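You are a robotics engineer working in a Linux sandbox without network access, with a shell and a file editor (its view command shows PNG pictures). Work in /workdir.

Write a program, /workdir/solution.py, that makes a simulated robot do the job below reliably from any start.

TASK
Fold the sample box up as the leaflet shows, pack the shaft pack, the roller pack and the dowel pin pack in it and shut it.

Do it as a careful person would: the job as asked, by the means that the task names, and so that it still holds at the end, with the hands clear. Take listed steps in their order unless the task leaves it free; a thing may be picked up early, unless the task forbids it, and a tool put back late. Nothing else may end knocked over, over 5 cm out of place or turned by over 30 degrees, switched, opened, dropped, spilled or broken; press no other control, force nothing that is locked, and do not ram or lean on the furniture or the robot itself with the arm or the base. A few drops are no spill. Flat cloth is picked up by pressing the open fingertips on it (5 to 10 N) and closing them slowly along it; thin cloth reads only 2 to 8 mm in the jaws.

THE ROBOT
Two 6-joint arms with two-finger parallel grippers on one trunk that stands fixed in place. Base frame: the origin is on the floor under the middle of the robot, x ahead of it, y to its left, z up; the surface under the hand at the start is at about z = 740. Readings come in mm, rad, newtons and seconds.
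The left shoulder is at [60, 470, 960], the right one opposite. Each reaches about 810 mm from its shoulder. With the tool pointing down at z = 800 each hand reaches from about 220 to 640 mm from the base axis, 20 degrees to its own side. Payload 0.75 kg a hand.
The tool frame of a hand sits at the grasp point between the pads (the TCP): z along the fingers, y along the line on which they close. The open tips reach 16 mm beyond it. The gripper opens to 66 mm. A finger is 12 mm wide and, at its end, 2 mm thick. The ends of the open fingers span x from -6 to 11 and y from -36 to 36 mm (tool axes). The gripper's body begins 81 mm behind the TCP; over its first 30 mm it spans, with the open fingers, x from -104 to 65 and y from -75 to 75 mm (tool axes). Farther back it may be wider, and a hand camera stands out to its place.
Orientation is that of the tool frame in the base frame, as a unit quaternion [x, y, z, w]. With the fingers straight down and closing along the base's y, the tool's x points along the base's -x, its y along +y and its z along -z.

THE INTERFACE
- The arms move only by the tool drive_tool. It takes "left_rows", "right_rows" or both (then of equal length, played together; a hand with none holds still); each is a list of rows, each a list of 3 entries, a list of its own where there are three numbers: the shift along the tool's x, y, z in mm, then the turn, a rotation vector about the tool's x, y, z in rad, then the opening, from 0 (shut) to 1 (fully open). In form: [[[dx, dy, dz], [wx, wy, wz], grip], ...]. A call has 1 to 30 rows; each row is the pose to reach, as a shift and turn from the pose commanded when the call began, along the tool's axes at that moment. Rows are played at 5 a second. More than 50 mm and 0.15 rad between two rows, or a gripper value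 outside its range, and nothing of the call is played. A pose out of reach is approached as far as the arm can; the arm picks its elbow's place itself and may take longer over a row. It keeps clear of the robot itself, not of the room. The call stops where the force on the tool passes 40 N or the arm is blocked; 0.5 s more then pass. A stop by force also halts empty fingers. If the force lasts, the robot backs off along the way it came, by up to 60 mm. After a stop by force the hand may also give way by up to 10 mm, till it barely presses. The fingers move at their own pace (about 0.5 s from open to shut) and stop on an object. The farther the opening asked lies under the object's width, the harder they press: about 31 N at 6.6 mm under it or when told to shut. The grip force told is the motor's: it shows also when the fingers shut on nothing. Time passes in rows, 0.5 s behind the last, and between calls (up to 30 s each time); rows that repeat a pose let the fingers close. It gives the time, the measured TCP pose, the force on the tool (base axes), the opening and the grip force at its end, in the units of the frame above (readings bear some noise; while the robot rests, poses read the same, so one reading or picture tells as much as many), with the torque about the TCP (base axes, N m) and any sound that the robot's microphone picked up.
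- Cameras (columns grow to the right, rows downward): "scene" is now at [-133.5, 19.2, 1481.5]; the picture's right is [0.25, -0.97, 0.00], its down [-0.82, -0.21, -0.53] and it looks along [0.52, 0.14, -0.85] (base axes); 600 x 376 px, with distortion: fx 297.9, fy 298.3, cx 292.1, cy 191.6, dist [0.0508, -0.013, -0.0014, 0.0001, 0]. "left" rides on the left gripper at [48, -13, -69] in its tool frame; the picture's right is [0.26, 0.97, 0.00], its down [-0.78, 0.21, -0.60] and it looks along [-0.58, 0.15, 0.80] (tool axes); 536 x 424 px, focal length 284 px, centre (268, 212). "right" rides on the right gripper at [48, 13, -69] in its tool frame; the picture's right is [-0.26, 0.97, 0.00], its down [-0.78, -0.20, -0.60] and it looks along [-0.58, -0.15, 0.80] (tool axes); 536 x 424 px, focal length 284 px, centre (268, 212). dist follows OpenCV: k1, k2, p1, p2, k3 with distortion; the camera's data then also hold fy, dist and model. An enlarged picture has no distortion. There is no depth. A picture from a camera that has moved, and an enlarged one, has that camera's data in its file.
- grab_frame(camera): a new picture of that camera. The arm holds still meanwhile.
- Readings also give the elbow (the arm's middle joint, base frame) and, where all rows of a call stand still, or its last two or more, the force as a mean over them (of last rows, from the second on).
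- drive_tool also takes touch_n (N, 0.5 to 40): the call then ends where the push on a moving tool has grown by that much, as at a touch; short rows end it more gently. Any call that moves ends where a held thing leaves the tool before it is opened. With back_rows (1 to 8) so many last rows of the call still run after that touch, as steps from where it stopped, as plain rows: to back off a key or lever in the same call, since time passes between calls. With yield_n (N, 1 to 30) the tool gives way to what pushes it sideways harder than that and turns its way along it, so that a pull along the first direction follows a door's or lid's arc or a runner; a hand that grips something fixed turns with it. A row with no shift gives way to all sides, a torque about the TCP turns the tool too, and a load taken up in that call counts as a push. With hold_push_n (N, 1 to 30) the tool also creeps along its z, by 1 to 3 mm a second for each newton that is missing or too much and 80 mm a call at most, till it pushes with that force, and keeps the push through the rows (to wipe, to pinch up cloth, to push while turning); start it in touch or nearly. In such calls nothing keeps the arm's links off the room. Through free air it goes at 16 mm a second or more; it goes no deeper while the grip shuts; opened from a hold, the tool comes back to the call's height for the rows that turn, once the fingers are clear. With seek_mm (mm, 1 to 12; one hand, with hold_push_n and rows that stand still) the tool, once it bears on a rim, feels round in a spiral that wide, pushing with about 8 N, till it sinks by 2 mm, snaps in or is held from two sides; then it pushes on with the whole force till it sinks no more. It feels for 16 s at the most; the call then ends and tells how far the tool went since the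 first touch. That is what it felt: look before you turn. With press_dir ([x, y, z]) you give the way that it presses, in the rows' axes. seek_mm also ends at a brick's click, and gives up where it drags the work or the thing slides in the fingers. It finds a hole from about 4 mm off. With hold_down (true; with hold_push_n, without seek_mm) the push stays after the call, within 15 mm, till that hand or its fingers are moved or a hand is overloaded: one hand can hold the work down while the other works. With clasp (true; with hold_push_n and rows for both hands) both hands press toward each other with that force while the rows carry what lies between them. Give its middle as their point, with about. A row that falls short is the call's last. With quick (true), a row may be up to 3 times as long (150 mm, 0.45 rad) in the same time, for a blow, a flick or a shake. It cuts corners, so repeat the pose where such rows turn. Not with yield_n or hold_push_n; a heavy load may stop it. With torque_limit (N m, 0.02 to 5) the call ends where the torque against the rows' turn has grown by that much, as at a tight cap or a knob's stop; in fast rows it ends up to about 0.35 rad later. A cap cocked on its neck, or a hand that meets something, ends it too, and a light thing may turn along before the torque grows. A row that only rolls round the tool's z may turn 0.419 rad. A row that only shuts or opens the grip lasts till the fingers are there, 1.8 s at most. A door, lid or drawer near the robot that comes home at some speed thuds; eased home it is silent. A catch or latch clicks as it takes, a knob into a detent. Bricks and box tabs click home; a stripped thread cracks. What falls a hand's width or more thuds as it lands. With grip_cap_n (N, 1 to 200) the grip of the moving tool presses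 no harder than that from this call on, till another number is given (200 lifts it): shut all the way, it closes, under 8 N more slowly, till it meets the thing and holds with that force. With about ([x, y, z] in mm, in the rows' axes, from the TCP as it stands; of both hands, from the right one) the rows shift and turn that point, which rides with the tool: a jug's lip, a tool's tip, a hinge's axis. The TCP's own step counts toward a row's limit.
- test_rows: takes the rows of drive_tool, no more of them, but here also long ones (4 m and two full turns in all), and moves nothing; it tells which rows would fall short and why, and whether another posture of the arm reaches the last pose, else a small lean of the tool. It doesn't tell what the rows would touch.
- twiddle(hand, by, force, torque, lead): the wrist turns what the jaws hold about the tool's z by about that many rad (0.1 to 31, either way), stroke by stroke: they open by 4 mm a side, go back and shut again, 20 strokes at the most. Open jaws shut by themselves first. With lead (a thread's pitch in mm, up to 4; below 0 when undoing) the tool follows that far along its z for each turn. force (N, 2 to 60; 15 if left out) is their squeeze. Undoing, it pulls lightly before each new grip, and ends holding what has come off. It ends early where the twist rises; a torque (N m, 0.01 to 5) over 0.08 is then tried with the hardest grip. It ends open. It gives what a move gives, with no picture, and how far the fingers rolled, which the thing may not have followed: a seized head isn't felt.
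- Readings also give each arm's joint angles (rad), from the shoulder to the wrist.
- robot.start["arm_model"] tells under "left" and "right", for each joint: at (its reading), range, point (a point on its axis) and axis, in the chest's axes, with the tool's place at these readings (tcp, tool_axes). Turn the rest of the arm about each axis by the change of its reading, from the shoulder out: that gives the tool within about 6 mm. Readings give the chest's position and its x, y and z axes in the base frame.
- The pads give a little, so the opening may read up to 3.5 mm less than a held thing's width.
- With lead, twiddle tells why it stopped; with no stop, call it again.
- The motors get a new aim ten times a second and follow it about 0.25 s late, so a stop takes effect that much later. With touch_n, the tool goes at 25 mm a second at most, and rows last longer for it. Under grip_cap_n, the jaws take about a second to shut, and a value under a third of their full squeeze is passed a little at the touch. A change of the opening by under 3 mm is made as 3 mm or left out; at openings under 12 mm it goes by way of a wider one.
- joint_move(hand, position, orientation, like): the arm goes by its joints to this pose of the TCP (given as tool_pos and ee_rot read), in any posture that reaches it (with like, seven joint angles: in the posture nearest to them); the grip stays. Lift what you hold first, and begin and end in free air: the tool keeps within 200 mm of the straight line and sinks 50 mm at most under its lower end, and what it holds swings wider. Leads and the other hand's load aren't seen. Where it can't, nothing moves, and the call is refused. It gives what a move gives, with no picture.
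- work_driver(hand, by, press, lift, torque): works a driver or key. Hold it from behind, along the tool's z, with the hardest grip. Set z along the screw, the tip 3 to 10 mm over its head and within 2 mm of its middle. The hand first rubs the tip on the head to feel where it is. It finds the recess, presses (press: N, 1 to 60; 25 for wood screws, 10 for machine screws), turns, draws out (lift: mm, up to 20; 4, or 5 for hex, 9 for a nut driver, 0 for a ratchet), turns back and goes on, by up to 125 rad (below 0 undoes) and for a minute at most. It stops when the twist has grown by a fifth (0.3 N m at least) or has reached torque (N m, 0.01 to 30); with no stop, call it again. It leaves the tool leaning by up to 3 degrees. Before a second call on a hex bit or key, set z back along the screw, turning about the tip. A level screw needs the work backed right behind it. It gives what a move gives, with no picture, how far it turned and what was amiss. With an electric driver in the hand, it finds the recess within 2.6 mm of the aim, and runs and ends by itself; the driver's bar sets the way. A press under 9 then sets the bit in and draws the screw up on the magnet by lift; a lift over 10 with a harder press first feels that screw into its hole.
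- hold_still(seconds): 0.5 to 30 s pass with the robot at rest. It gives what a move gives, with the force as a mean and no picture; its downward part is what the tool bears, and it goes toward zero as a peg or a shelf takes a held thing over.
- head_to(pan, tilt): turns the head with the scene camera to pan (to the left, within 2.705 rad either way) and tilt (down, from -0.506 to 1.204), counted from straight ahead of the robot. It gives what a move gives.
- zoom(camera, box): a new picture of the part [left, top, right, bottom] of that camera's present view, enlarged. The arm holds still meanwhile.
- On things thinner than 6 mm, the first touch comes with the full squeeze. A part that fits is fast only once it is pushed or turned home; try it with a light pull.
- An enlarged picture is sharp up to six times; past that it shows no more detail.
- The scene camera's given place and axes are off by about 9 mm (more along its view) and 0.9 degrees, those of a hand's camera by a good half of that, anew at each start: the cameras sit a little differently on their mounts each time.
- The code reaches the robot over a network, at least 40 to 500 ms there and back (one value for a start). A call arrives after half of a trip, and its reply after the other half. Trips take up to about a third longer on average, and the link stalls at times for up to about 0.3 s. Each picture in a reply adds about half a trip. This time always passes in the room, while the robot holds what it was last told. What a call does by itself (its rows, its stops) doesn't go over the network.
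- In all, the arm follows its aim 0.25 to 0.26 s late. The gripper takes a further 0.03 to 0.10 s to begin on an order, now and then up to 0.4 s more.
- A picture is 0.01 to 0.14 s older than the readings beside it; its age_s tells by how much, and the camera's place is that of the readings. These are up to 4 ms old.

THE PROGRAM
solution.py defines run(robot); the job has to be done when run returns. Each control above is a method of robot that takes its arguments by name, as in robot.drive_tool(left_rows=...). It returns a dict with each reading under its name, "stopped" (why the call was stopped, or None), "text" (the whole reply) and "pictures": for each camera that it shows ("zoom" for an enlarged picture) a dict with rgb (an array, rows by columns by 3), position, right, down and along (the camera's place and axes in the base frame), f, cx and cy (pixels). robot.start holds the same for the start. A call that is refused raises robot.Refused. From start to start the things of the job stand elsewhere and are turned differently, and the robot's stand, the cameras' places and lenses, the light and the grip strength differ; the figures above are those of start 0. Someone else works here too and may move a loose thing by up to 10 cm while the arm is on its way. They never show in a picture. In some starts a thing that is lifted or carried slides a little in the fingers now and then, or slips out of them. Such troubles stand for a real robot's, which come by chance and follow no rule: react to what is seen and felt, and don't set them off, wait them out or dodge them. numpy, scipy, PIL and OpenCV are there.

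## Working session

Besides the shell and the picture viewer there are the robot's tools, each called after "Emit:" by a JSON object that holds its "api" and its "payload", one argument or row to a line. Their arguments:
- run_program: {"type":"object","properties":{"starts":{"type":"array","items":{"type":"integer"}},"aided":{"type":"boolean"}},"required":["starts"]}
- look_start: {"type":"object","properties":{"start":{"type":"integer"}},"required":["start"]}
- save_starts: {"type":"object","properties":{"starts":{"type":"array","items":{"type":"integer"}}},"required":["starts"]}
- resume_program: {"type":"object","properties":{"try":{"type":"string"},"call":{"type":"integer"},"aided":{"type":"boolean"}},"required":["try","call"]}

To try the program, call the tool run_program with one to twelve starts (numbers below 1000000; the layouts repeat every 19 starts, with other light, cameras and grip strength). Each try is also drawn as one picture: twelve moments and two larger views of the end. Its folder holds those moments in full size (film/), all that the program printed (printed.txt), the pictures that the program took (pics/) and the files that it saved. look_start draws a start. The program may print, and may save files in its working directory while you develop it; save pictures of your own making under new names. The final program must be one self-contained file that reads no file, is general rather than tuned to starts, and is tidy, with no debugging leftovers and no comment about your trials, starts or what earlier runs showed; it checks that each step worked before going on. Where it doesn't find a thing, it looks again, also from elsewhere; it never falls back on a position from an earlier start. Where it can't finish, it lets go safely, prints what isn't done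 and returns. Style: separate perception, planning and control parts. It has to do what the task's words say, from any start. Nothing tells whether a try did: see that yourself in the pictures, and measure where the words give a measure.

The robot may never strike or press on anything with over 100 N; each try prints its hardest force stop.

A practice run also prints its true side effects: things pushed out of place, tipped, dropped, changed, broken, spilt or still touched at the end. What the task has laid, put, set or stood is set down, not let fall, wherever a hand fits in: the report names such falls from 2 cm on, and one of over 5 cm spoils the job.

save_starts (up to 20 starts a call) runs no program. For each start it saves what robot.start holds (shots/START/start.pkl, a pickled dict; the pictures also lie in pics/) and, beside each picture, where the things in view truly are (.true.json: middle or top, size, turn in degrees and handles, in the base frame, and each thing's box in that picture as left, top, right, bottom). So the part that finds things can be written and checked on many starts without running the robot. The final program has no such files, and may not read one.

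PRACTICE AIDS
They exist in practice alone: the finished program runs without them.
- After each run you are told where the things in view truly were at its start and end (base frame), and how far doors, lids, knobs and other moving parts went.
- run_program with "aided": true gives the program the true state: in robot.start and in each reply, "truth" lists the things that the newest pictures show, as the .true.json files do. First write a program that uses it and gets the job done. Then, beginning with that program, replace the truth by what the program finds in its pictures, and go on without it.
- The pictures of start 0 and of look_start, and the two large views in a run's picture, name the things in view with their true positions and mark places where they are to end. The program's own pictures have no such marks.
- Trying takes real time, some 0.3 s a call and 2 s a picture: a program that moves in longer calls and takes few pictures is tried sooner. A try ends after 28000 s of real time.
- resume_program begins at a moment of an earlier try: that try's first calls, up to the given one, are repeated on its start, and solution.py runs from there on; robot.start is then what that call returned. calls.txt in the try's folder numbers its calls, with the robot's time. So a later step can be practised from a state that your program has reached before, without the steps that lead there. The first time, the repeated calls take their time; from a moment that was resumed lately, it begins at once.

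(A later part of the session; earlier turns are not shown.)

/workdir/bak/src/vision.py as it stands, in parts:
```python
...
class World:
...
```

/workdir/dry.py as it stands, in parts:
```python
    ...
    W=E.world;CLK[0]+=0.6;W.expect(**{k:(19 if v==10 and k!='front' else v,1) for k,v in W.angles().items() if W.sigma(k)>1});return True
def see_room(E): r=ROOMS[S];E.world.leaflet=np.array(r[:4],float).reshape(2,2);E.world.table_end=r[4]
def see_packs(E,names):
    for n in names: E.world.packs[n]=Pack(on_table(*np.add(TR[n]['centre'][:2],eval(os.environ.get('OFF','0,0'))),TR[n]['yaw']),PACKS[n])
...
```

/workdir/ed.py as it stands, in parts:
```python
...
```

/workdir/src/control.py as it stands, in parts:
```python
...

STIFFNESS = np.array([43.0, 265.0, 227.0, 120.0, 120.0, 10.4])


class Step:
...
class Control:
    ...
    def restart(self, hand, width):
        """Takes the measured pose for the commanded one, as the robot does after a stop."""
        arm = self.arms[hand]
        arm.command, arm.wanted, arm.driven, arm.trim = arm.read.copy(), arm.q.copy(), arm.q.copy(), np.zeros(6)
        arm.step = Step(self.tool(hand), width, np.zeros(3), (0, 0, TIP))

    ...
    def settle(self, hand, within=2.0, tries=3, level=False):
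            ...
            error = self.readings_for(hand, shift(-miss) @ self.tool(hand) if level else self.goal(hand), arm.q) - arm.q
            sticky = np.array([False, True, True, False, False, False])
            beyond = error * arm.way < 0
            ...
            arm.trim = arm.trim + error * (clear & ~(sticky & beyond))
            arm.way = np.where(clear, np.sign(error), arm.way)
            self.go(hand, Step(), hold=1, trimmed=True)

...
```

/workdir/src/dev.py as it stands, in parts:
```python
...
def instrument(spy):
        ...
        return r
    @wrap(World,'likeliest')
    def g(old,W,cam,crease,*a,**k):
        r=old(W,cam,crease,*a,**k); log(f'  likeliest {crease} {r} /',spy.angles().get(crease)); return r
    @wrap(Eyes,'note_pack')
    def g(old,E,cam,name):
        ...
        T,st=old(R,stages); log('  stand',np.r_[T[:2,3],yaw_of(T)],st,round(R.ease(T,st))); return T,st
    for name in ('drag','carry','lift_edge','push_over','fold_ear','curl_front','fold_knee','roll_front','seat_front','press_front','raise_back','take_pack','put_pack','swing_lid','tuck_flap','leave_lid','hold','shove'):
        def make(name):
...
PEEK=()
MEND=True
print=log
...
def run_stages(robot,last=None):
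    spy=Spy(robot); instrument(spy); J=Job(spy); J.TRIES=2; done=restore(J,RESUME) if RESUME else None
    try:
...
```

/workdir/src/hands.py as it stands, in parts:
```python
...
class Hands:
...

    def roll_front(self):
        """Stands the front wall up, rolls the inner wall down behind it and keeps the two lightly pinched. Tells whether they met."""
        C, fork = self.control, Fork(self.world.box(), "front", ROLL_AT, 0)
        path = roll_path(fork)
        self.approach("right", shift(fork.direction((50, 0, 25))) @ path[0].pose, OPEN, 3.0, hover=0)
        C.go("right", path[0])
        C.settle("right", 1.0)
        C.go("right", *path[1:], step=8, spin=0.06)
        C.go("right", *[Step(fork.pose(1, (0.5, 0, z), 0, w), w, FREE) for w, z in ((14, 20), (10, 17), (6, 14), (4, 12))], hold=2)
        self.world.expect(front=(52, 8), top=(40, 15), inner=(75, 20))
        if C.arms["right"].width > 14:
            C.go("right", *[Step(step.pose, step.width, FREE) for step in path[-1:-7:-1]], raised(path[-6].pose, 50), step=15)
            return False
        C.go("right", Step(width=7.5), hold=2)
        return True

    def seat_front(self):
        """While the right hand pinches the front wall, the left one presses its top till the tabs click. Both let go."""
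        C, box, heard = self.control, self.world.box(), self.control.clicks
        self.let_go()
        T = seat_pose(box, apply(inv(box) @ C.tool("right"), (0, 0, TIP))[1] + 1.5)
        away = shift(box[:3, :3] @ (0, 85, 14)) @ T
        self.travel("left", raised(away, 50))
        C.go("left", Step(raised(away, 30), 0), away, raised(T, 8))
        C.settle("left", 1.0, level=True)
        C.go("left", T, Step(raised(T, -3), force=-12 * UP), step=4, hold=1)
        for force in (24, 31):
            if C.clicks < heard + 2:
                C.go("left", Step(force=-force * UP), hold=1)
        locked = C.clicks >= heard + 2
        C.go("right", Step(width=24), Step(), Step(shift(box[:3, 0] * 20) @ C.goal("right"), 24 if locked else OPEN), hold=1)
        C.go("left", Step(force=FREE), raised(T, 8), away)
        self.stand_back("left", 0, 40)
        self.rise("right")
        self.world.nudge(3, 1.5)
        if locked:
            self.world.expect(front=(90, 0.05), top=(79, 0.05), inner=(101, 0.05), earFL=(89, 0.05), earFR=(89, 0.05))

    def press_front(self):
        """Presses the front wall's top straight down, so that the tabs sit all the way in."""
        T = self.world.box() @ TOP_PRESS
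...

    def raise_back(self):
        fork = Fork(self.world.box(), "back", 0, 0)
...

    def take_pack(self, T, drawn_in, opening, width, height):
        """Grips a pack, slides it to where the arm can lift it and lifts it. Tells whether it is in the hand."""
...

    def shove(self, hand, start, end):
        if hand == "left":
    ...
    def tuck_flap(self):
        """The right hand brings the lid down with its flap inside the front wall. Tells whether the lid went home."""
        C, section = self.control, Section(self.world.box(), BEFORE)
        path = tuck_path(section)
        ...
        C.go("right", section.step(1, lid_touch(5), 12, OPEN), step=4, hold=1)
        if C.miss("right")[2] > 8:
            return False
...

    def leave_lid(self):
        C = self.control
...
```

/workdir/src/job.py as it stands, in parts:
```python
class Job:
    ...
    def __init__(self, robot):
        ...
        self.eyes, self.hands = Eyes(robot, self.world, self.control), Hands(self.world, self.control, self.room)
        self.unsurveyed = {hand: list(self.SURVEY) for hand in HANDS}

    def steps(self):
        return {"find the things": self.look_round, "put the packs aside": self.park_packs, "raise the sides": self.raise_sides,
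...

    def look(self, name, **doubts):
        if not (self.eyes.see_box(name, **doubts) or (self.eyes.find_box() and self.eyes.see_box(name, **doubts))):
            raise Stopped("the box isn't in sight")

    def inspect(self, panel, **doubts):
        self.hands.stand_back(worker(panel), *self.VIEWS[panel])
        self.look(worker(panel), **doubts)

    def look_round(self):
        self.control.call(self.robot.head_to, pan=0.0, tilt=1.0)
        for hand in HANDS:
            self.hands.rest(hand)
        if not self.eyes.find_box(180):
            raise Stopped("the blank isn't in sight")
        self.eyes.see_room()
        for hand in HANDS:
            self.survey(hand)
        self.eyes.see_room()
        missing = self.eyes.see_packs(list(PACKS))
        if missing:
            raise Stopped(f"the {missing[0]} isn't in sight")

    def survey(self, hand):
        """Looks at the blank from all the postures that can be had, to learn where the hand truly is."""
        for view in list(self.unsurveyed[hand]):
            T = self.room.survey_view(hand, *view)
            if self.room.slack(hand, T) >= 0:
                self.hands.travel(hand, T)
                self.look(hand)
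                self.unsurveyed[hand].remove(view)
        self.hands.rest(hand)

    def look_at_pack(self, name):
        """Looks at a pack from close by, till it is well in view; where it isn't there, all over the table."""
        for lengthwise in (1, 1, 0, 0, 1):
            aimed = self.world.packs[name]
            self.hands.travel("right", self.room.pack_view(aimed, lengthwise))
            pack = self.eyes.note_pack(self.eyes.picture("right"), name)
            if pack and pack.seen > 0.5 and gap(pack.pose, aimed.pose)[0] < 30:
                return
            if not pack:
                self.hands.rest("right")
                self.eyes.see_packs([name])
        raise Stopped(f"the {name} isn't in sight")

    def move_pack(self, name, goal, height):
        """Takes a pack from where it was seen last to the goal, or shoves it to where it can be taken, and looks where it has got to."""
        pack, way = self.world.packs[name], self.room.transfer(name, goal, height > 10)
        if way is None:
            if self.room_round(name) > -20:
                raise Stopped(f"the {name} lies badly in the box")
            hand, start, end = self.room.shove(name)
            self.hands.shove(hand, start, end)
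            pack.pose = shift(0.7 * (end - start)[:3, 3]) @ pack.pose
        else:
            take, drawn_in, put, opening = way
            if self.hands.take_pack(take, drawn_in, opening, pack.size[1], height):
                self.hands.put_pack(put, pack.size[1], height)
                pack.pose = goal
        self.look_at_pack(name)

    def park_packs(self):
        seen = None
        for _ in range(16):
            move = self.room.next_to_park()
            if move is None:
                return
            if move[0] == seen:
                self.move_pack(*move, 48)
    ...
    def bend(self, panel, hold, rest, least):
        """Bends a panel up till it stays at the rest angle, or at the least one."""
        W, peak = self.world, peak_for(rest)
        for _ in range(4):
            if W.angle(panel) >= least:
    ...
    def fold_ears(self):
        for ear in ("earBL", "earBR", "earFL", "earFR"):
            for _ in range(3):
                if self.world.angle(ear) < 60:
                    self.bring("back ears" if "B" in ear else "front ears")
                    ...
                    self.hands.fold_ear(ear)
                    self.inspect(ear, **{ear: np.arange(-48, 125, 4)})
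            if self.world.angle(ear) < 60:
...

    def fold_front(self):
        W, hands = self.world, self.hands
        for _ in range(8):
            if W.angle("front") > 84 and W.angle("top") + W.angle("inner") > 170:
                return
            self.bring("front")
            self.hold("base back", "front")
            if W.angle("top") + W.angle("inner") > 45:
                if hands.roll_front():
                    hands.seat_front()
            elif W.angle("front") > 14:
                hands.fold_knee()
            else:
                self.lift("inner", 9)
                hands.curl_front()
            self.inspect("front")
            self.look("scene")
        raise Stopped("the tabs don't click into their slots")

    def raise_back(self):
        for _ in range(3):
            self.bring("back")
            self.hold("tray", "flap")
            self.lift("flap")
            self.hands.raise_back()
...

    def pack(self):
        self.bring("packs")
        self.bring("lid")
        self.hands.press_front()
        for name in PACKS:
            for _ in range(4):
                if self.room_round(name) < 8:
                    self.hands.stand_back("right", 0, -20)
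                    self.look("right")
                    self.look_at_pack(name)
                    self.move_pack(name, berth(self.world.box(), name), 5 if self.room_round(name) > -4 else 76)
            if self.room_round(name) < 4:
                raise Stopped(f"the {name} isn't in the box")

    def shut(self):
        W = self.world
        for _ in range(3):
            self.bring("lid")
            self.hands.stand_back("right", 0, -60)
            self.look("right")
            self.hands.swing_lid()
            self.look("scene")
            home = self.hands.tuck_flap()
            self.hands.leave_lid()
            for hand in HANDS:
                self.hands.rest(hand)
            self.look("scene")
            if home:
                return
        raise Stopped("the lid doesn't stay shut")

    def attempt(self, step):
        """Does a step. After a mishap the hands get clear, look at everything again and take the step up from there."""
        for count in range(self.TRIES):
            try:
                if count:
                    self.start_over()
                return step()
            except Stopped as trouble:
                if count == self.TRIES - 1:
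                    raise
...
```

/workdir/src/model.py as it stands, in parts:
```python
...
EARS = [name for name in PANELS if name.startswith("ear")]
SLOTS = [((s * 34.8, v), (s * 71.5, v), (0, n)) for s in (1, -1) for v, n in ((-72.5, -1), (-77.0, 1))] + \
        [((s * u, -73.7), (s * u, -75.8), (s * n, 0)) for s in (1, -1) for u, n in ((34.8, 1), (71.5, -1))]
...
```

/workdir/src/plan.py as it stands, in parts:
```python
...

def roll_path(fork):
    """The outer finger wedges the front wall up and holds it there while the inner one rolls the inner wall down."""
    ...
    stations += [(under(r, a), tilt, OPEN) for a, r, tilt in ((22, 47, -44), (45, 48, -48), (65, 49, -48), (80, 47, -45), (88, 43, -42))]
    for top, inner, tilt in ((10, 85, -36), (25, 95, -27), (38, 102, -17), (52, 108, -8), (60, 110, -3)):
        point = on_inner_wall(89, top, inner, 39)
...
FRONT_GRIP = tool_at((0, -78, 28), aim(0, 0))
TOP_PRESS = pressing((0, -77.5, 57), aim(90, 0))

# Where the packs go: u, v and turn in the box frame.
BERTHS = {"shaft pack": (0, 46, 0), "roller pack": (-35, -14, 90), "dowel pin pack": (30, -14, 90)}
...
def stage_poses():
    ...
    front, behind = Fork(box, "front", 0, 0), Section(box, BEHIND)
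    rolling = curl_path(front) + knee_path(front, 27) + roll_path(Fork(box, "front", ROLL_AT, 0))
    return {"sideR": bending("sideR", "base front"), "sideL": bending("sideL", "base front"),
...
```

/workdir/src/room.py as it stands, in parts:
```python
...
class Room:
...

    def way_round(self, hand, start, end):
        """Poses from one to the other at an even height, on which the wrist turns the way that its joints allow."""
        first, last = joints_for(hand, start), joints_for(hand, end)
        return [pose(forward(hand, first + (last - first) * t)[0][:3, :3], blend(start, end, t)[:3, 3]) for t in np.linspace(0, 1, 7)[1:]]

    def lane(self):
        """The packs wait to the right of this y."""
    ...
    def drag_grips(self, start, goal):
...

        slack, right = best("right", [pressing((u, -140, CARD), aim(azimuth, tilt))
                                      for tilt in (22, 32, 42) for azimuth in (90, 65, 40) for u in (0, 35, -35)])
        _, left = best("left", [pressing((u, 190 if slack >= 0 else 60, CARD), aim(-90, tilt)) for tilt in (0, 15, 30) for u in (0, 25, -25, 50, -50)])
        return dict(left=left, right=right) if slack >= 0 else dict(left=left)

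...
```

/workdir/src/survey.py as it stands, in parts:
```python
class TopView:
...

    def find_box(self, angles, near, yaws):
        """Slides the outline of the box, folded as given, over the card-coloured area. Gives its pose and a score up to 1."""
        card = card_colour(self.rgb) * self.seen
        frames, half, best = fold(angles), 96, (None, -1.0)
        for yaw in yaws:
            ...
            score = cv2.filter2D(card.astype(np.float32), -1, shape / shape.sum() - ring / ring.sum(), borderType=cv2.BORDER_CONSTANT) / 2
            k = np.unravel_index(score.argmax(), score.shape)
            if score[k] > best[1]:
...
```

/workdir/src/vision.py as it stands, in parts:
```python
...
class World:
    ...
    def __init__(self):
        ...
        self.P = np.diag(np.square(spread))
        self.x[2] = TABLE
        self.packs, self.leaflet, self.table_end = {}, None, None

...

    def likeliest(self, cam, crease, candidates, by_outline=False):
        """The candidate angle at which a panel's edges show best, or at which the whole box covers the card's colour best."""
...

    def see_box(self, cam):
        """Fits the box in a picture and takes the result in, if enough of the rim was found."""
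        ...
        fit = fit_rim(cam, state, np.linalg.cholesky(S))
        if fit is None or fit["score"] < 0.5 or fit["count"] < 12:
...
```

```bash
cd /workdir && cat > exp_stop.py <<'E'
def run(robot):
    spy=Spy(robot); J=Job(spy); C=J.control; h='right'; a=C.arms[h]
    def probe(tag,T):
        C.go(h,raised(T,30),T,hold=1); log('  ',tag,'miss',C.miss(h),'dq',np.round(np.degrees(a.q-a.wanted),2).tolist())
    def raw(dz,n,**o):
        before=a.command.copy()
        C.call(spy.drive_tool,right_rows=[[[0,0,dz*(k+1)],[0,0,0],1] for k in range(n)],**o)
        log('stop',C.reply['stopped'],'| cmd0',before[:3,3],'read',a.read[:3,3],a.force)
        C.call(spy.hold_still,seconds=1); log('  later',a.read[:3,3],a.force)
        C.restart(h,OPEN)
        C.call(spy.drive_tool,right_rows=[[[0,0,0],[0,0,0],1]]*3); log('  zero rows',a.read[:3,3],a.force)
    for x in (330,480):
        T=tool_at((x,-330,TABLE+70),aim(0,0))
        C.jump(h,T); probe('plain',T)
        raw(4,10,touch_n=0.5); probe('touch down',T)
        C.jump(h,T); raw(-4,10,touch_n=0.5); probe('touch up',T)
        C.jump(h,T); raw(6,28); probe('force',T)
        C.jump(h,T)
E
./mk exp_stop.py; python3 - <<'E'
import json
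for s in (1,9,10): print(s,[(t['name'],t['centre']) for t in json.load(open(f'shots/{s}/pics/000_scene.true.json')) if 'pack' in t['name']])
E
```

```text
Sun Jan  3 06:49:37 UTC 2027Traceback (most recent call last):
  File "<stdin>", line 2, in <module>
TypeError: string indices must be integers, not 'str'
```

```bash
cd /workdir && python3 - <<'E'
import json
for s in (1,4,8,9,16,18):
    d=json.load(open(f'shots/{s}/pics/000_scene.true.json')); d=[v for v in d.values() if isinstance(v,list)][0]
    print(s,[t['centre'][:2] for t in d if 'pack' in t['name']])
E
```

```text
1 [[418.0, 27.0], [251.0, -64.0], [434.0, -85.0]]
4 [[355.0, -15.0], [518.0, 66.0], [575.0, -43.0]]
8 [[360.0, 72.0], [487.0, -61.0], [596.0, -116.0]]
9 [[280.0, -40.0], [406.0, -105.0], [515.0, -56.0]]
16 [[502.0, -29.0], [329.0, -159.0], [286.0, -16.0]]
18 [[296.0, 48.0], [370.0, -101.0], [457.0, 37.0]]
```

Emit:
{"api": "run_program", "payload": {
  "starts": [1],
  "aided": true
}}

```text
start 1: the program ran to its end; ended at 58 s after 34 calls; force stops 2, the hardest at 59 N; side effects: none; picture: runs/056_start1/film.png
truly, at the start (base frame, mm): sample box middle [453.0, 269.0, 741.0], turned 35.0 degrees; shaft pack middle [418.0, 27.0, 752.0], turned -8.0 degrees; sample box inside top [452.0, 271.0, 743.0], turned 35.0 degrees; roller pack middle [251.0, -64.0, 754.0], turned -20.0 degrees; dowel pin pack middle [434.0, -85.0, 750.0], turned -27.0 degrees; sample box back wall middle [391.0, 358.0, 741.0], turned to 0.0 degrees (shut 90.0, open 0.0); sample box left back ear middle [291.0, 287.0, 741.0], turned to 0.0 degrees (shut 90.0, open 0.0); sample box lid middle [332.0, 442.0, 741.0], turned to -0.0 degrees (shut 90.0, open 0.0); sample box left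 side middle [352.0, 199.0, 741.0], turned to -0.0 degrees (shut 90.0, open 0.0); sample box left lid wing middle [238.0, 380.0, 741.0], turned to 0.0 degrees (shut 90.0, open 0.0); sample box right back ear middle [492.0, 428.0, 741.0], turned to 0.0 degrees (shut 90.0, open 0.0); sample box left front ear middle [414.0, 111.0, 742.0], turned to -0.0 degrees (shut 90.0, open 0.0); sample box right side middle [554.0, 340.0, 741.0], turned to 0.0 degrees (shut 90.0, open 0.0); sample box right lid wing middle [422.0, 510.0, 741.0], turned to 0.0 degrees (shut 90.0, open 0.0); sample box front wall middle [516.0, 181.0, 742.0], turned to -0.0 degrees (shut 90.0, open 0.0); sample box lid flap middle [275.0, 523.0, 741.0], turned to 0.0 degrees (shut 90.0, open 0.0)
truly, at the end (base frame, mm): sample box middle [453.0, 269.0, 741.0], turned 35.0 degrees; shaft pack middle [418.0, 27.0, 752.0], turned -8.0 degrees; sample box inside top [452.0, 271.0, 743.0], turned 35.0 degrees; roller pack middle [251.0, -64.0, 754.0], turned -20.0 degrees; dowel pin pack middle [434.0, -85.0, 750.0], turned -27.0 degrees; sample box back wall middle [391.0, 358.0, 741.0], turned to 0.0 degrees (shut 90.0, open 0.0); sample box left back ear middle [291.0, 287.0, 741.0], turned to 0.0 degrees (shut 90.0, open 0.0); sample box lid middle [332.0, 442.0, 741.0], turned to -0.0 degrees (shut 90.0, open 0.0); sample box left side middle [352.0, 199.0, 741.0], turned to -0.0 degrees (shut 90.0, open 0.0); sample box left lid wing middle [238.0, 380.0, 741.0], turned to 0.0 degrees (shut 90.0, open 0.0); sample box right back ear middle [492.0, 428.0, 741.0], turned to 0.0 degrees (shut 90.0, open 0.0); sample box right side middle [554.0, 340.0, 741.0], turned to 0.0 degrees (shut 90.0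, open 0.0); sample box right lid wing middle [422.0, 510.0, 741.0], turned to 0.0 degrees (shut 90.0, open 0.0); sample box front wall middle [516.0, 181.0, 742.0], turned to -0.0 degrees (shut 90.0, open 0.0); sample box left front ear middle [414.0, 111.0, 742.0], turned to -0.0 degrees (shut 90.0, open 0.0); sample box lid flap middle [275.0, 523.0, 741.0], turned to 0.0 degrees (shut 90.0, open 0.0)
truly, parts that move: sample box back wall turns from 90 (shut) to 0 (open) degrees: 0 at the start, 0 to 0 on the way, 0 at the end; sample box left back ear turns from 90 (shut) to 0 (open) degrees: 0 at the start, 0 to 0 on the way, 0 at the end; sample box lid turns from 90 (shut) to 0 (open) degrees: -0 at the start, -0 to -0 on the way, -0 at the end; sample box left side turns from 90 (shut) to 0 (open) degrees: -0 at the start, -0 to -0 on the way, -0 at the end; sample box left lid wing turns from 90 (shut) to 0 (open) degrees: 0 at the start, 0 to 0 on the way, 0 at the end; sample box right back ear turns from 90 (shut) to 0 (open) degrees: 0 at the start, 0 to 0 on the way, 0 at the end; sample box left front ear turns from 90 (shut) to 0 (open) degrees: -0 at the start, -0 to -0 on the way, -0 at the end; sample box right side turns from 90 (shut) to 0 (open) degrees: 0 at the start, 0 to 0 on the way, 0 at the end
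```

```bash
cd /workdir && grep -v EXTRA runs/056_start1/log.txt | sed -E 's/ +/ /g; s/\(the readings are from after the stop\)//; s/the commanded pose is now the measured one/CM/' | cut -c1-260
```

```text
 plain miss [0.8 0. 1.8] dq [-0.13, -0.24, -0.15, 0.0, 0.12, 0.09]
stop stopped in row 5 (right hand): the force on the tool changed by as much as was asked; the commanded pose now lies on the row's line, as far along as the tool got | cmd0 [ 330.4 -330.4 827.6] read [ 327.7 -331.7 813.1] [ 3.2 2. -5.2]
 later [ 328.2 -331.5 814.1] [ 4.8 2.5 -5.2]
 zero rows [ 328.2 -331.5 814.1] [ 5.4 2.8 -5.2]
 touch down miss [1. 0.8 7.7] dq [-0.13, -1.61, 0.2, 0.29, 0.23, -0.82]
stop stopped in row 2 (right hand): the force on the tool changed by as much as was asked; the commanded pose now lies on the row's line, as far along as the tool got | cmd0 [ 332.1 -328.8 828.9] read [ 328.1 -330.8 826.7] [-1.4 -1.3 2. ]
 later [ 328.5 -330.6 826.7] [-2.2 -1.1 2.2]
 zero rows [ 328.5 -330.6 826.7] [-2.3 -1.1 2.4]
 touch up miss [4.2 2.2 4.1] dq [-0.13, -0.41, -0.43, 0.17, -0.17, -0.02]
stop stopped in row 15 (right hand): the force on the tool passed its limit at 59 N ; CM | cmd0 [ 329.8 -329.9 828.5] read [ 330.9 -330. 757.1] [-2.5 -1.9 5.3]
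 later [ 330.9 -330. 757.1] [-2.9 -2.5 5.6]
 zero rows [ 330.9 -330. 757.1] [-2.8 -2.2 5. ]
 force miss [-1.7 0.7 2.1] dq [0.21, -0.81, 0.66, 0.0, -0.57, 0.5]
 plain miss [ 1.2 -1.6 -0.1] dq [-0.33, 0.34, -0.45, 0.17, 0.42, -0.73]
stop None | cmd0 [ 480.5 -330.5 828.5] read [ 480.4 -331.9 786.1] [1.4 0.7 3.6]
 later [ 480.4 -331.9 786.1] [1.4 0.5 3.5]
 zero rows [ 480.4 -331.9 786.1] [1.4 0.6 3.4]
 touch down miss [-0.8 0.6 2.4] dq [0.07, -0.46, 0.29, 0.11, -0.15, 0.24]
stop stopped in row 2 (right hand): the force on the tool changed by as much as was asked; the commanded pose now lies on the row's line, as far along as the tool got | cmd0 [ 483. -329.1 832. ] read [ 477.6 -330. 826.7] [-6.4 -1.9 -1.2]
 later [ 477.7 -330.2 826.8] [-6.9 -2.2 -0.3]
 zero rows [ 477.7 -330.2 826.8] [-7.1 -2.2 -0.2]
 touch up miss [ 3.9 -0.6 6.9] dq [-0.21, -0.58, -0.57, 0.0, 0.36, -0.62]
stop stopped in row 17 (right hand): the force on the tool passed its limit at 45 N ; CM | cmd0 [ 479.9 -329.6 828.5] read [ 479.7 -331.3 757.3] [-3.7 -1.1 3.6]
 later [ 479.6 -331.4 757.3] [-4. -1.9 3.7]
 zero rows [ 479.6 -331.4 757.3] [-4.3 -1.9 3.6]
 force miss [2. 3.7 4.8] dq [0.36, -0.69, 0.23, 0.11, -0.78, 0.76]
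```

```bash
cd /workdir && python3 - <<'E'
from t15 import *
np.set_printoptions(suppress=True,precision=2,linewidth=150)
X=[];Y=[];seen=set();E0=[];E1=[]
for f in sorted(glob.glob('runs/04[5-9]*/ck_*.pkl')):
    st=pickle.load(open(f,'rb'))
    for h,a in st['arms'].items():
        k=tuple(a['q'])
        if k in seen: continue
        seen.add(k); q=a['q']; qc=joints_near(h,a['command'],q)
        x=-levers(h,q,(0,0,0))@a['force']/STIFFNESS; y=qc+lag(q,np.zeros(6))-q
        X.append(np.degrees(x));Y.append(np.degrees(y))
        E0.append((forward(h,q)[0]-a['command'])[:3,3]);E1.append((forward(h,q-lag(q,np.zeros(6))+x)[0]-a['command'])[:3,3])
X=np.array(X);Y=np.array(Y);print(len(X))
for j in range(5):
    p=np.polyfit(X[:,j],Y[:,j],1); print(j,p,Y[:,j].std().round(2),(Y[:,j]-np.polyval(p,X[:,j])).std().round(2))
for E in (E0,E1): print(np.mean(E,0),np.std(E,0))
E
```

```text
122
0 [ 0.11 -0.05] 0.16 0.15
1 [ 1.15 -0.32] 1.32 0.31
2 [ 0.93 -0.15] 0.59 0.2
3 [ 1.45 -0.11] 0.44 0.22
4 [0.11 0.04] 0.27 0.27
[ 1.15  0.71 -1.43] [ 4.55  5.14 13.98]
[-3.55  0.07 -2.5 ] [4.27 2.78 3.25]
```

```bash
cd /workdir
python3 - <<'E'
from ed import *
# control
cut('control','''        """Takes the measured pose for''','''        arm.step = Step(self.tool''','''        """After a stop the robot sets its command anew, near the measured pose. The motors' torque tells how near."""
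        arm = self.arms[hand]
        strain = levers(hand, arm.q, (0, 0, 0)) @ arm.force / STIFFNESS + lag(arm.q, -0.35)
        arm.command, arm.wanted, arm.driven, arm.trim = forward(hand, arm.q - strain * STICKY)[0], arm.q.copy(), arm.q.copy(), np.zeros(6)
''')
sub('control','''120.0, 10.4])
''','''120.0, 10.4])
STICKY = np.array([False, True, True, False, False, False])
''')
cut('control','''            sticky = np.array''','''            arm.way = np.where''','''            reversing = STICKY & (error * arm.way < 0)
            clear = np.abs(error) > np.radians(np.where(reversing, 0.25, 0.05))
            arm.trim = arm.trim + error * (clear & ~reversing)
''')
# vision
cut('vision','''    def likeliest(''','''    def see_box(self, cam)''','''    def guess_ear(self, cam, ear):
        """An ear shows against other card only: takes the angle at which its cut edges show best."""
        T, angles = inv(self.box()) @ self.camera(cam), self.angles()
        self.expect(**{ear: (max(range(-48, 125, 4), key=lambda a: rim_contrast(cam, T, fold({**angles, ear: a}), ear)), 5)})

    def guess_shape(self, cam, shapes):
        """Takes the one of these sets of crease angles whose outline covers the card's colour best, unless the expected one does about as well."""
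        T, angles = inv(self.box()) @ self.camera(cam), self.angles()
        card = card_colour(cam.smooth) * (cam.blocked == 0)

        def cover(shape):
            return card[silhouette(cam, T, fold({**angles, **shape})) > 0].sum()

        best = max(shapes, key=cover)
        if cover(best) < cover({}) + 0.02 * abs(cover({})):
            best = {crease: angles[crease] for crease in best}
        self.expect(**{crease: (angle, max(self.sigma(crease), 7)) for crease, angle in best.items()})

''')
sub('vision','''fit["score"] < 0.5 or fit["count"] < 12:''','''fit["score"] < 0.57 or fit["count"] < 25 or fit["surprise"] > 70:''')
sub('survey','''    def find_box(self, angles, near, yaws):
        """Slides the outline of the box, folded as given, over the card-coloured area. Gives its pose and a score up to 1."""
        card = card_colour(self.rgb) * self.seen
''','''    def find_box(self, angles, near, radius, yaws):
        """Slides the outline of the box, folded as given, over the card-coloured area. Gives its pose and a score up to 1."""
        card = np.where(self.y > self.find_table_end(), card_colour(self.rgb), -1) * self.seen
''')
sub('survey','''            k = np.unravel_index(score.argmax()''','''            score[np.hypot(self.x - near[0], self.y - near[1]) > radius] = -1
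            k = np.unravel_index(score.argmax()''')
sub('survey','''96, (None, -1.0)''','''96, (None, -np.inf)''')
cut('eyes','''    def see_box(self''','''    def see_room''','''    def see_box(self, name, shapes=(), ear=None):
        """Fits the box in a new picture. It may have one of the shapes instead of the expected one, and the ear may stand anywhere."""
        W, cam = self.world, self.box_picture(name)
        before = W.x.copy(), W.P.copy()
        if shapes:
            W.guess_shape(cam, shapes)
        if ear:
            W.guess_ear(cam, ear)
        if W.see_box(cam):
            return True
        W.x, W.P = before
        return False

    def find_box(self, shapes, anywhere=False):
        """Looks for the box with the scene camera, round its last place or all over the table."""
        W, known, view = self.world, self.world.box(), self.overview()
        radius, spread = (1000, 180) if anywhere else (200, 40)
        yaws = yaw_of(known) + np.arange(-spread, spread, 2.5)
        finds = [view.find_box({**W.angles(), **shape}, known[:2, 3], radius, yaws) for shape in ({}, *shapes)]
        for T in (max(finds, key=lambda find: find[1])[0], known):
            W.place(T, 14, 3)
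            if self.see_box("scene", shapes):
                return True
        return False

''')
sub('vision','''        self.x[2] = TABLE
''','''        self.x[:3] = 400, 0, TABLE
''')
sub('eyes','''    def see_packs(''','''    def still_there(self, name):
        """Whether the right hand, just over a pack, sees it where it was."""
        known = self.world.packs[name]
        pack = self.note_pack(self.picture("right"), name)
        if pack and gap(pack.pose, known.pose)[0] < 9 and abs(pack.pose[:3, 0] @ known.pose[:3, 1]) < 0.17:
            self.world.packs[name] = known
            return True
        return False

    def see_packs(''')
# plan
cut('plan','''def roll_path(''','''    for top, inner, tilt in''','''def roll_path(fork, front):
    """The outer finger wedges the front wall up from this angle and holds it there while the inner one rolls the inner wall down."""
    if front < 28:
        stations = [(np.array([72.0, 0, 0.5]), -42, OPEN), (np.array([50.0, 0, 1.5]), -42, OPEN)]
    else:
        stations = [(under(r, front - 12), -45, OPEN) for r in (72, 47)]
    raising = ((22, 47, -44), (45, 48, -48), (65, 49, -48), (80, 47, -45), (88, 43, -42))
    stations += [(under(r, a), tilt, OPEN) for a, r, tilt in raising if a > front - 8]
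''')
sub('plan','''roll_path(Fork(box, "front", ROLL_AT, 0))''','''roll_path(Fork(box, "front", ROLL_AT, 0), 10)''')
sub('plan','''TOP_PRESS = pressing((0, -77.5, 57), aim(90, 0))
''','''TOP_PRESS = pressing((0, -77.5, 57), aim(90, 0))
LID_PRESS = pressing((0, -50, 53), aim(90, 0))
''')
# room
cut('room','''        slack, right = best("right"''','''        return dict(left=left''','''        flat = self.world.angle("front") < 5 and self.world.angle("inner") < 20
        front, rear, tilts = (-140, 190, (22, 32, 42)) if flat else (-15, 262, (10, 20))
        slack, right = best("right", [pressing((u, front, CARD), aim(azimuth, tilt)) for tilt in tilts for azimuth in (90, 65, 40) for u in (0, 35, -35)])
        _, left = best("left", [pressing((u, rear if slack >= 0 else 60, CARD), aim(-90, tilt)) for tilt in (0, 15, 30) for u in (0, 25, -25, 50, -50)])
''')
sub('room','''    def way_round(''','''    def lookouts(self, hand):
        """Poses from which the hand's camera sees its own half of the table."""
        targets = [np.array([x, -SIDE[hand] * y, TABLE]) for y in (300, 80) for x in (250, 480)]
        return [self.view(hand, target, aim(bearing(target - SHOULDER[hand]), -14), 270) for target in targets]

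    def way_round(''')
sub('room','''        first, last = joints_for(hand, start), joints_for(hand, end)
''','''        first, last = joints_for(hand, start), joints_for(hand, end)
        if first is None or last is None:
            raise Stopped(f"the {hand} hand can't reach that far")
''')
# hands
cut('hands','''    def roll_front(''','''    def raise_back(''','''    def roll_front(self):
        """Stands the front wall up, rolls the inner wall down behind it and has the left hand seat it."""
        C, W, fork = self.control, self.world, Fork(self.world.box(), "front", ROLL_AT, 0)
        path, heard = roll_path(fork, W.angle("front")), C.clicks
        self.approach("right", shift(fork.direction((50, 0, 25))) @ path[0].pose, OPEN, 3.0, hover=0)
        C.go("right", path[0])
        C.settle("right", 1.0)
        C.go("right", *path[1:], step=8, spin=0.06)
        C.go("right", *[Step(fork.pose(1, (0.5, 0, z), 0, w), w, FREE) for w, z in ((14, 20), (10, 17), (6, 14), (4, 12))], hold=2)
        W.expect(front=(52, 8), top=(30, 12), inner=(82, 12))
        if C.arms["right"].width < 14 and self.seat_front(heard + 2):
            C.go("right", Step(width=24), hold=2)
            self.rise("right")
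            W.expect(**{crease: (angle, 1) for crease, angle in LOCKED.items()})
        else:
            C.go("right", *[Step(step.pose, step.width, FREE) for step in path[-1:-7:-1]], raised(path[-6].pose, 50), step=15)
        W.nudge(3, 1.5)

    def seat_front(self, clicks):
        """While the right hand pinches the front wall, the left one presses its top. Tells whether the count of clicks was reached."""
        C, box = self.control, self.world.box()
        C.go("right", Step(width=7.5), hold=2)
        self.let_go()
        wall = apply(inv(box) @ C.tool("right"), (0, 0, TIP))[1]
        away = shift(box[:3, :3] @ (0, 88, 14)) @ seat_pose(box, wall)
        self.travel("left", raised(away, 50))
        C.go("left", Step(raised(away, 30), 0), away)
        for offset in (-1.8, -4.8, 1.0):
            T = seat_pose(box, wall + offset)
            C.go("left", raised(T, 10))
            C.settle("left", 1.0, level=True)
            C.go("left", T, Step(raised(T, -3), force=-12 * UP), step=4, hold=1)
            for force, pinch in ((24, 7.5), (24, 11.5), (31, 11.5)):
                if C.clicks < clicks and C.miss("left")[2] > -8:
                    C.play({"left": [Step(force=-force * UP)], "right": [Step(width=pinch)]}, hold=3)
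            C.go("left", Step(force=FREE), raised(T, 12))
            if C.clicks >= clicks:
                break
            C.go("right", Step(width=4), Step(), Step(), Step(width=7.5), hold=2)
        C.go("left", away)
        self.stand_back("left", 0, 40)
        return C.clicks >= clicks

    def press_down(self, place, force):
        """Presses straight down with the shut right hand, at a pose in the box frame."""
        T = self.world.box() @ place
        self.approach("right", T, 0, 1.0, hover=10 if place is TOP_PRESS else 45)
        self.control.go("right", T, Step(force=-force * UP, at=(0, 0, TIP)), step=4, hold=1)
        self.rise("right")
        self.world.nudge()

''')
cut('hands','''    def take_pack(''','''    def shove(''','''    def take_pack(self, T, drawn_in, width, height):
        """From just over a pack: grips it, slides it to where the arm can lift it and lifts it. Tells whether it is in the hand."""
        C, opening = self.control, self.control.arms["right"].step.width
        C.go("right", T, step=12, hold=1)
        if C.miss("right")[2] < 9:
            C.go("right", Step(width=0), hold=5, grip_cap_n=20)
            C.carrying = -6 < C.arms["right"].width - width < 12
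        if C.carrying:
            C.go("right", raised(drawn_in, 2), raised(drawn_in, min(height, 15)), raised(drawn_in, height), step=10, hold=1)
        else:
            self.release_pack(opening)
        return C.carrying

    def carry_pack(self, T, height):
        """Carries the pack at this height to over its place."""
        C = self.control
        C.go("right", *self.room.way_round("right", C.goal("right"), raised(T, height)), step=22, spin=0.09)
        C.settle("right", 1.0, level=True)

    def lower_pack(self, T, height):
        """Lowers the pack from this height till it lies. Where it meets something on the way, lifts it again and tells so."""
        C = self.control
        for level in (42, 10):
            if height > level + 10:
                C.go("right", raised(T, level), step=15, trimmed=level > 10)
                if C.miss("right")[2] > 10:
                    C.go("right", raised(T, height), step=10)
                    return False
        C.settle("right", 1.0, level=True)
        C.go("right", raised(T, -1), step=6, hold=1)
        return True

    def release_pack(self, opening):
        C = self.control
        C.carrying = False
        C.go("right", Step(width=opening), Step(), Step(), raised(C.goal("right"), 100), grip_cap_n=200)

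''')
cut('hands','''        """The right hand brings the lid down''','''        C, section = self.control, Section(self.world.box(), BEFORE)''','''        """The right hand brings the lid down with its flap inside the front wall, as far as it goes easily."""
''')
cut('hands','''        if C.miss("right")[2] > 8:''','''    def leave_lid''','''        self.world.expect(back=(89, 3), lid=(75, 12), flap=(88, 8))
        if C.miss("right")[2] < 11:
            C.go("right", section.step(1, lid_touch(0), 14, OPEN, (0, -2)), step=4, hold=1)
            C.go("right", Step(force=-8 * UP), hold=1)
            self.world.expect(lid=(91, 3), flap=(88, 3))

''')
sub('model','''SLOTS = [''','''LOCKED = dict(front=89.6, top=79, inner=101, sideL=88.8, sideR=88.8, earFL=89.6, earFR=89.6)
# Shapes in which the front and the lid may come to rest.
FRONTS = [dict(front=f, top=t, inner=i) for f, t, i in ((0, 0, 8), (22, 2, 14), (45, 5, 15), (9, 9, 85), (20, 32, 85), (36, 32, 85), (52, 30, 82), (90, 79, 101))]
LIDS = [dict(back=b, lid=l) for b, l in ((0, 0), (23, 0), (45, 0), (45, 22), (50, 44), (70, 44), (88, 50), (88, 65), (88, 78), (88, 92))]
SLOTS = [''')
# job
cut('job','''    def look(self''','''    def survey(self''','''    def look(self, name, **doubts):
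        """Fits the box in a picture; where it isn't as expected, finds it with the scene camera first."""
        if not self.eyes.see_box(name, **doubts):
            if not self.eyes.find_box(self.shapes):
                raise Stopped("the box isn't in sight")
            self.eyes.see_box(name, **doubts)

    def inspect(self, panel, **doubts):
        self.hands.stand_back(worker(panel), *self.VIEWS[panel])
        self.look(worker(panel), **doubts)

    def seek_box(self, anywhere):
        """Looks for the box with the head straight ahead, then turned to either side."""
        for pan in (0.0, 0.35, -0.35):
            self.control.call(self.robot.head_to, pan=pan, tilt=1.0)
            if self.eyes.find_box(self.shapes, anywhere or pan != 0):
                return
        raise Stopped("the box isn't in sight")

    def seek_packs(self, names):
        """Looks for packs all over the table: with the scene camera, then with each hand's."""
        missing = self.eyes.see_packs(names)
        for hand in HANDS[::-1]:
            if missing:
                for T in self.room.lookouts(hand):
                    if missing:
                        self.hands.travel(hand, T)
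                        cam = self.eyes.picture(hand)
                        missing = [name for name in missing if not self.eyes.note_pack(cam, name)]
                self.hands.rest(hand)
        if missing:
            raise Stopped(f"the {missing[0]} isn't in sight")

    def look_round(self):
        for hand in HANDS:
            self.hands.rest(hand)
        self.seek_box(anywhere=True)
        self.eyes.see_room()
        for hand in HANDS:
            self.survey(hand)
        self.eyes.see_room()
        self.seek_packs(list(PACKS))

''')
sub('job','''        self.unsurveyed = {hand: list(self.SURVEY) for hand in HANDS}
''','''        self.unsurveyed = {hand: list(self.SURVEY) for hand in HANDS}
        self.shapes = []
''')
sub('job','''                self.eyes.see_packs([name])
''','''                self.seek_packs([name])
''')
cut('job','''    def move_pack(''','''    def park_packs''','''    def move_pack(self, name, goal, height):
        """Takes a pack from where it was seen last to the goal, or shoves it to where it can be taken, and looks where it has got to."""
        hands, pack, way = self.hands, self.world.packs[name], self.room.transfer(name, goal, height > 10)
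        if way is None:
            if self.room_round(name) > -20:
                raise Stopped(f"the {name} lies badly in the box")
            hand, start, end = self.room.shove(name)
            hands.shove(hand, start, end)
            pack.pose = shift(0.7 * (end - start)[:3, 3]) @ pack.pose
        else:
            take, drawn_in, put, opening = way
            hands.approach("right", take, opening, 1.5, hover=38)
            if self.eyes.still_there(name) and hands.take_pack(take, drawn_in, pack.size[1], height):
                hands.carry_pack(put, height)
                if (height < WALL or self.eyes.see_box("scene")) and hands.lower_pack(put, height):
                    pack.pose = goal
                else:
                    hands.carry_pack(drawn_in, height)
                    hands.lower_pack(drawn_in, height)
                hands.release_pack(pack.size[1] + 8)
        self.look_at_pack(name)

''')
sub('job','''        W, peak = self.world, peak_for(rest)
''','''        W, peak, self.shapes = self.world, peak_for(rest), [{panel: angle} for angle in range(0, 121, 15)]
''')
sub('job','''            for _ in range(3):
                if self.world.angle(ear) < 60:''','''            self.shapes = [{ear: angle} for angle in range(-40, 101, 20)]
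            for _ in range(3):
                if self.world.angle(ear) < 60:''')
sub('job','''self.inspect(ear, **{ear: np.arange(-48, 125, 4)})''','''self.inspect(ear, ear=ear)''')
cut('job','''    def fold_front(''','''            self.bring("back")''','''    def fold_front(self):
        W, hands, self.shapes = self.world, self.hands, FRONTS
        for _ in range(9):
            if W.angle("front") > 82 and W.angle("top") + W.angle("inner") > 150:
                return W.expect(**{crease: (angle, 0.05) for crease, angle in LOCKED.items()})
            self.bring("front")
            self.hold("base back", "front")
            if W.angle("top") + W.angle("inner") > 45:
                hands.roll_front()
            elif W.angle("front") > 14:
                hands.fold_knee()
            else:
                W.expect(top=(0, 0.05))
                self.lift("inner", 9)
                hands.curl_front()
            hands.stand_back("right", *self.VIEWS["front"])
            self.look("scene", shapes=FRONTS)
            self.look("right")
        raise Stopped("the tabs don't click into their slots")

    def raise_back(self):
        self.shapes = LIDS
        for _ in range(3):
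''')
cut('job','''    def pack(self)''',None,'''    def pack(self):
        self.shapes = LIDS
        for name in PACKS:
            for _ in range(4):
                if self.room_round(name) < 8:
                    self.hands.stand_back("right", 0, -20)
                    self.look("right")
                    self.bring("packs")
                    self.bring("lid")
                    self.look_at_pack(name)
                    self.move_pack(name, berth(self.world.box(), name), 5 if self.room_round(name) > -4 else 76)
            if self.room_round(name) < 4:
                raise Stopped(f"the {name} isn't in the box")
        self.hands.press_down(TOP_PRESS, 31)

    def shut(self):
        W, hands = self.world, self.hands
        for _ in range(4):
            if W.angle("back") + W.angle("lid") > 175:
                return
            self.bring("lid")
            hands.stand_back("right", 0, -60)
            self.look("right")
            if W.angle("back") + W.angle("lid") > 163:
                hands.press_down(LID_PRESS, 6)
            else:
                hands.swing_lid()
                self.look("scene")
                hands.tuck_flap()
                hands.leave_lid()
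            for hand in HANDS:
                hands.rest(hand)
            self.look("scene", shapes=LIDS)
        raise Stopped("the lid doesn't stay shut")

    def attempt(self, step):
        """Does a step. After a mishap the hands get clear, look at everything again and take the step up from there."""
        for count in range(self.TRIES):
            try:
                if count:
                    self.start_over()
                return step()
            except Stopped as trouble:
                if count == self.TRIES - 1:
                    raise
                print(f"Trying again, since {trouble}.")

    def start_over(self):
        self.hands.withdraw()
        if self.world.packs:
            self.seek_box(anywhere=False)
            self.eyes.see_packs(list(PACKS))
''')
# dev
cut('dev','''    @wrap(World,'likeliest')''','''    @wrap(Eyes,'note_pack')''','''    @wrap(World,'guess_ear')
    def g(old,W,cam,ear):
        old(W,cam,ear); log(f'  guess {ear} {W.angle(ear)} /',spy.angles().get(ear))
    @wrap(World,'guess_shape')
    def g(old,W,cam,shapes):
        a=W.angles(); old(W,cam,shapes)
        if a!=W.angles(): log('  RESHAPED',{k:(round(a[k]),round(v)) for k,v in W.angles().items() if v!=a[k]})
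    @wrap(Eyes,'still_there')
    def g(old,E,name):
        r=old(E,name)
        if not r: log('  NOT THERE',name)
        return r
''')
sub('dev',"'press_front','raise_back','take_pack','put_pack'","'press_down','raise_back','take_pack','lower_pack','withdraw'")
sub('dev','MEND=True','MEND=False')
sub('dev','J.TRIES=2','J.TRIES=3')
E
cat dry.py
```

```text
"""dry run of solution.py: ideal arms, reports joint margins and clearances per call. usage: dry.py start [v]"""
import sys,os,pickle,json,glob,time
import numpy as np
from scipy.spatial import cKDTree
S=int(sys.argv[1]); V=len(sys.argv)>2
os.makedirs(f'/tmp/dry{S}',exist_ok=True); src=open('/workdir/solution.py').read(); os.chdir(f'/tmp/dry{S}')
G={};exec(compile(src,'solution.py','exec'),G);globals().update({k:v for k,v in G.items() if k not in('print','__name__')})
start=pickle.load(open(f'/workdir/shots/{S}/start.pkl','rb'))
TR={t['name']:t for t in json.load(open(f'/workdir/shots/{S}/pics/000_scene.true.json'))['things']}
ROOMS={0:(652,400,724,-4,-348),1:(672,454,624,44,-340),2:(604,512,568,100,-440),3:(652,392,536,-4,-432),4:(616,488,596,80,-288),5:(485,493,536,76,-384),6:(670,350,744,-56,-464),7:(746,270,764,-144,-492),8:(748,568,648,164,-316),9:(604,464,696,60,-372),10:(592,432,572,8,-552),11:(655,396,680,-20,-400),12:(700,400,700,-20,-448),13:(528,532,572,115,-372),14:(700,400,700,-20,-452),15:(700,400,700,-20,-436),16:(656,556,552,156,-356),17:(615,350,720,-56,-432),18:(524,436,648,42,-308)}
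BODY=np.vstack([surface(b,8) for b in HAND_BODY])
def fingers(w): return np.vstack([surface(finger_corners(s,w)[4*k:4*k+8][[4,0,6,2,5,1,7,3]][[0,1,4,5,2,3,6,7]],6) for s in(1,-1) for k in range(3)])
_F={}
def fing(w):
    w=round(w)
    if w not in _F: _F[w]=fingers(w)
    return _F[w]
def links(h,q):
    p=forward(h,q)[1];t=np.linspace(0,1,15)[:,None]
    return np.vstack([p[1]+(p[2]-p[1])*t,p[2]+(p[3]-p[2])*t])
def card_dist(W,pts):
    out={};fr=fold(W.angles())
    for n,p in PANELS.items():
        q=apply(inv(W.box()@fr[n]),pts);a=(q[:,:2]@p.normals.T-p.offsets).max(1);b=np.abs(q[:,2]-1.5)-1.5
        out[n]=np.where((a<0)&(b<0),np.maximum(a,b),np.hypot(np.maximum(a,0),np.maximum(b,0))).min()
    return out
def where():
    f=sys._getframe(2)
    while f.f_code.co_name in('go','settle','g','play','jump','travel','rise','check','approach'): f=f.f_back
    return f'{f.f_code.co_name}:{f.f_lineno}'
SEEN=set();CUR=[None]
def check(C,states,tag,extra={}):
    rep=dict(extra);W=C.world
    def low(k,v,lim):
        if v<lim: rep[k]=min(rep.get(k,1e9),round(v))
    for st in states:
        P={}
        for h in HANDS:
            a=C.arms[h];q,w=st.get(h,(a.q,a.width));T=forward(h,q)[0];P[h]=(apply(T,BODY),apply(T,fing(w)),links(h,q))
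            if h in st:
                both=np.vstack(P[h][:2])
                low('margin',100*min((q-LIMITS[:,0]).min(),(LIMITS[:,1]-q).min(),q[2]-CRANK-0.15),2);low('pitch',np.degrees(abs(q[4])),8)
                low('table',P[h][0][:,2].min()-TABLE,10);low('trunk',np.maximum(both[:,0]-142,both[:,2]-920).min(),5);low('leaf',J.room.off_leaflet(both),8)
                if W.x[0]>0 and both[:,2].min()<TABLE+260:
                    for n,d in card_dist(W,P[h][0]).items(): low('body-'+n,d,6)
                    if 'jump' in tag:
                        for n,d in card_dist(W,P[h][1]).items(): low('fing-'+n,d,12)
                for n,p in W.packs.items():
                    if n!=CUR[0] or 'jump' in tag: low(n,p.distance(both).min(),3)
        A,B=[np.vstack(P[h][:2]) for h in HANDS]
        if np.linalg.norm(A.mean(0)-B.mean(0))<520: low('hands',cKDTree(A).query(B)[0].min(),15);low('arms',min(cKDTree(P['left'][2]).query(B)[0].min(),cKDTree(P['right'][2]).query(A)[0].min())-45,5)
    if where().startswith(('swing_lid','tuck_flap')): rep={k:v for k,v in rep.items() if not k.startswith('body')}
    if rep: print('  !',where(),tag,rep)
def body_gap(T):
    p=apply(T,BODY); p=p[p[:,2]<880]
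    return p[:,0].min()-178 if len(p) else 99
class R:
    Refused=KeyError
    def __init__(s): s.start=start
    def __getattr__(s,n): return lambda **k: dict(start,stopped=None,pictures={})
CLK=[0]
def setarm(C,h,q,w):
    a=C.arms[h];a.q=q.copy();a.read=forward(h,q)[0];a.width=w
def play(C,paths,step=30.0,spin=0.11,hold=0,trimmed=False,**o):
    rows=C.rows(paths,step,spin,hold,trimmed);n=len(next(iter(rows.values())));CLK[0]+=n*0.2+0.9
    def width(r): return max(r['step'].width,C.world.packs[CUR[0]].size[1]) if CUR[0] else r['step'].width
    check(C,[{h:(rows[h][i]['wanted'],width(rows[h][i])) for h in rows} for i in sorted({*range(0,n,2),n-1})],'go '+'+'.join(rows))
    for h in rows:
        m=min(min((q-LIMITS[:,0]).min(),(LIMITS[:,1]-q).min()) for q in [r['driven'] for r in rows[h]])
        b=min(body_gap(r['command']) for r in rows[h])
        if m<0.015 or b<3: print('  !',where(),'DRIVEN',h,round(m*100),'body',round(b))
    for h in rows: vars(C.arms[h]).update(rows[h][-1]);setarm(C,h,rows[h][-1]['wanted'],width(rows[h][-1]))
def jump(C,h,T):
    a=C.arms[h];q=C.readings_for(h,T);CLK[0]+=3
    check(C,[{h:(a.q+(q-a.q)*t,a.width)} for t in np.linspace(0,1,9)],'jump '+h,{'swing':round(np.degrees(abs(q-a.q).max()))} if abs(q-a.q).max()>2.8 else {})
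    a.command,a.wanted,a.driven=forward(h,q)[0],q,q;a.step=Step(T,force=np.zeros(3)).after(a.step);setarm(C,h,q,a.width)
Control.play,Control.jump=play,jump
Control.take=(lambda old: lambda s,r: old(s,r) if not hasattr(s,'reply') else None)(Control.take)
def find_box(E,spread=0):
    if E.world.x[0]==0: b=TR['sample box'];E.world.place(on_table(*b['centre'][:2],b['yaw']),1,1)
    return True
def see_box(E,name,**d):
    W=E.world;CLK[0]+=0.6;W.expect(**{k:(19 if v==10 and k!='front' else v,1) for k,v in W.angles().items() if W.sigma(k)>1});return True
def see_room(E): r=ROOMS[S];E.world.leaflet=np.array(r[:4],float).reshape(2,2);E.world.table_end=r[4]
def see_packs(E,names):
    for n in names: E.world.packs[n]=Pack(on_table(*np.add(TR[n]['centre'][:2],eval(os.environ.get('OFF','0,0'))),TR[n]['yaw']),PACKS[n])
    return []
Eyes.find_box,Eyes.see_box,Eyes.see_room,Eyes.see_packs=find_box,see_box,see_room,see_packs
Eyes.picture=Eyes.box_picture=lambda *a,**k:None;Eyes.note_pack=lambda E,c,n,*a,**k:E.world.packs[n]
def pz(T): return np.round([*T[:2,3],yaw_of(T)]).astype(int).tolist()
@wrap(Hands,'seat_front')
def g(old,H): old(H);H.world.expect(front=(90,.05),top=(79,.05),inner=(101,.05))
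@wrap(Hands,'shove')
def g(old,H,*a): print('  shove',a[0],pz(a[1]),round(np.degrees(np.arccos(-a[1][2,2]))));old(H,*a)
@wrap(Job,'move_pack')
def g(old,J,name,goal,*a):
    CUR[0]=name;p=pz(J.world.packs[name].pose);old(J,name,goal,*a);CUR[0]=None
    if V or goal[2,3]==TABLE: print('  move',name[:3],p,'->',pz(goal),LAST[0])
LAST=[None]
@wrap(Room,'transfer')
def g(old,R,name,goal,l):
    r=old(R,name,goal,l)
    if r is None: return r
    T=inv(R.world.packs[name].pose)@r[0];LAST[0]=(np.round(np.degrees(np.arcsin([T[0,2],T[2,1],T[0,1]]))).astype(int).tolist(),int(r[3]),round(gap(r[0],r[1])[0]),can_lift('right',r[1]));return r
@wrap(Hands,'put_pack')
def g(old,H,*a):
    old(H,*a);CUR[0]=None
@wrap(Room,'stand')
def g(old,R,stages):
    t=time.time();T,st=old(R,stages);print('  stand',pz(T),st,round(R.ease(T,st)),f'{time.time()-t:.0f}s');return T,st
@wrap(Room,'drag_grips')
def g(old,R,a,b):
    r=old(R,a,b)
    if V or len(r)==1: print('  drag',pz(a),pz(b),list(r))
    return r
J=Job(R());print('start',S)
for n,f in J.steps().items():
    f()
    if V: print('==',n,round(CLK[0]))
    if f.__name__==os.environ.get('LAST'): break
    if f.__name__=='look_round' and any(J.unsurveyed.values()): print('  unsurveyed',{h:len(v) for h,v in J.unsurveyed.items()})
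print('  sim s',round(CLK[0]))
```

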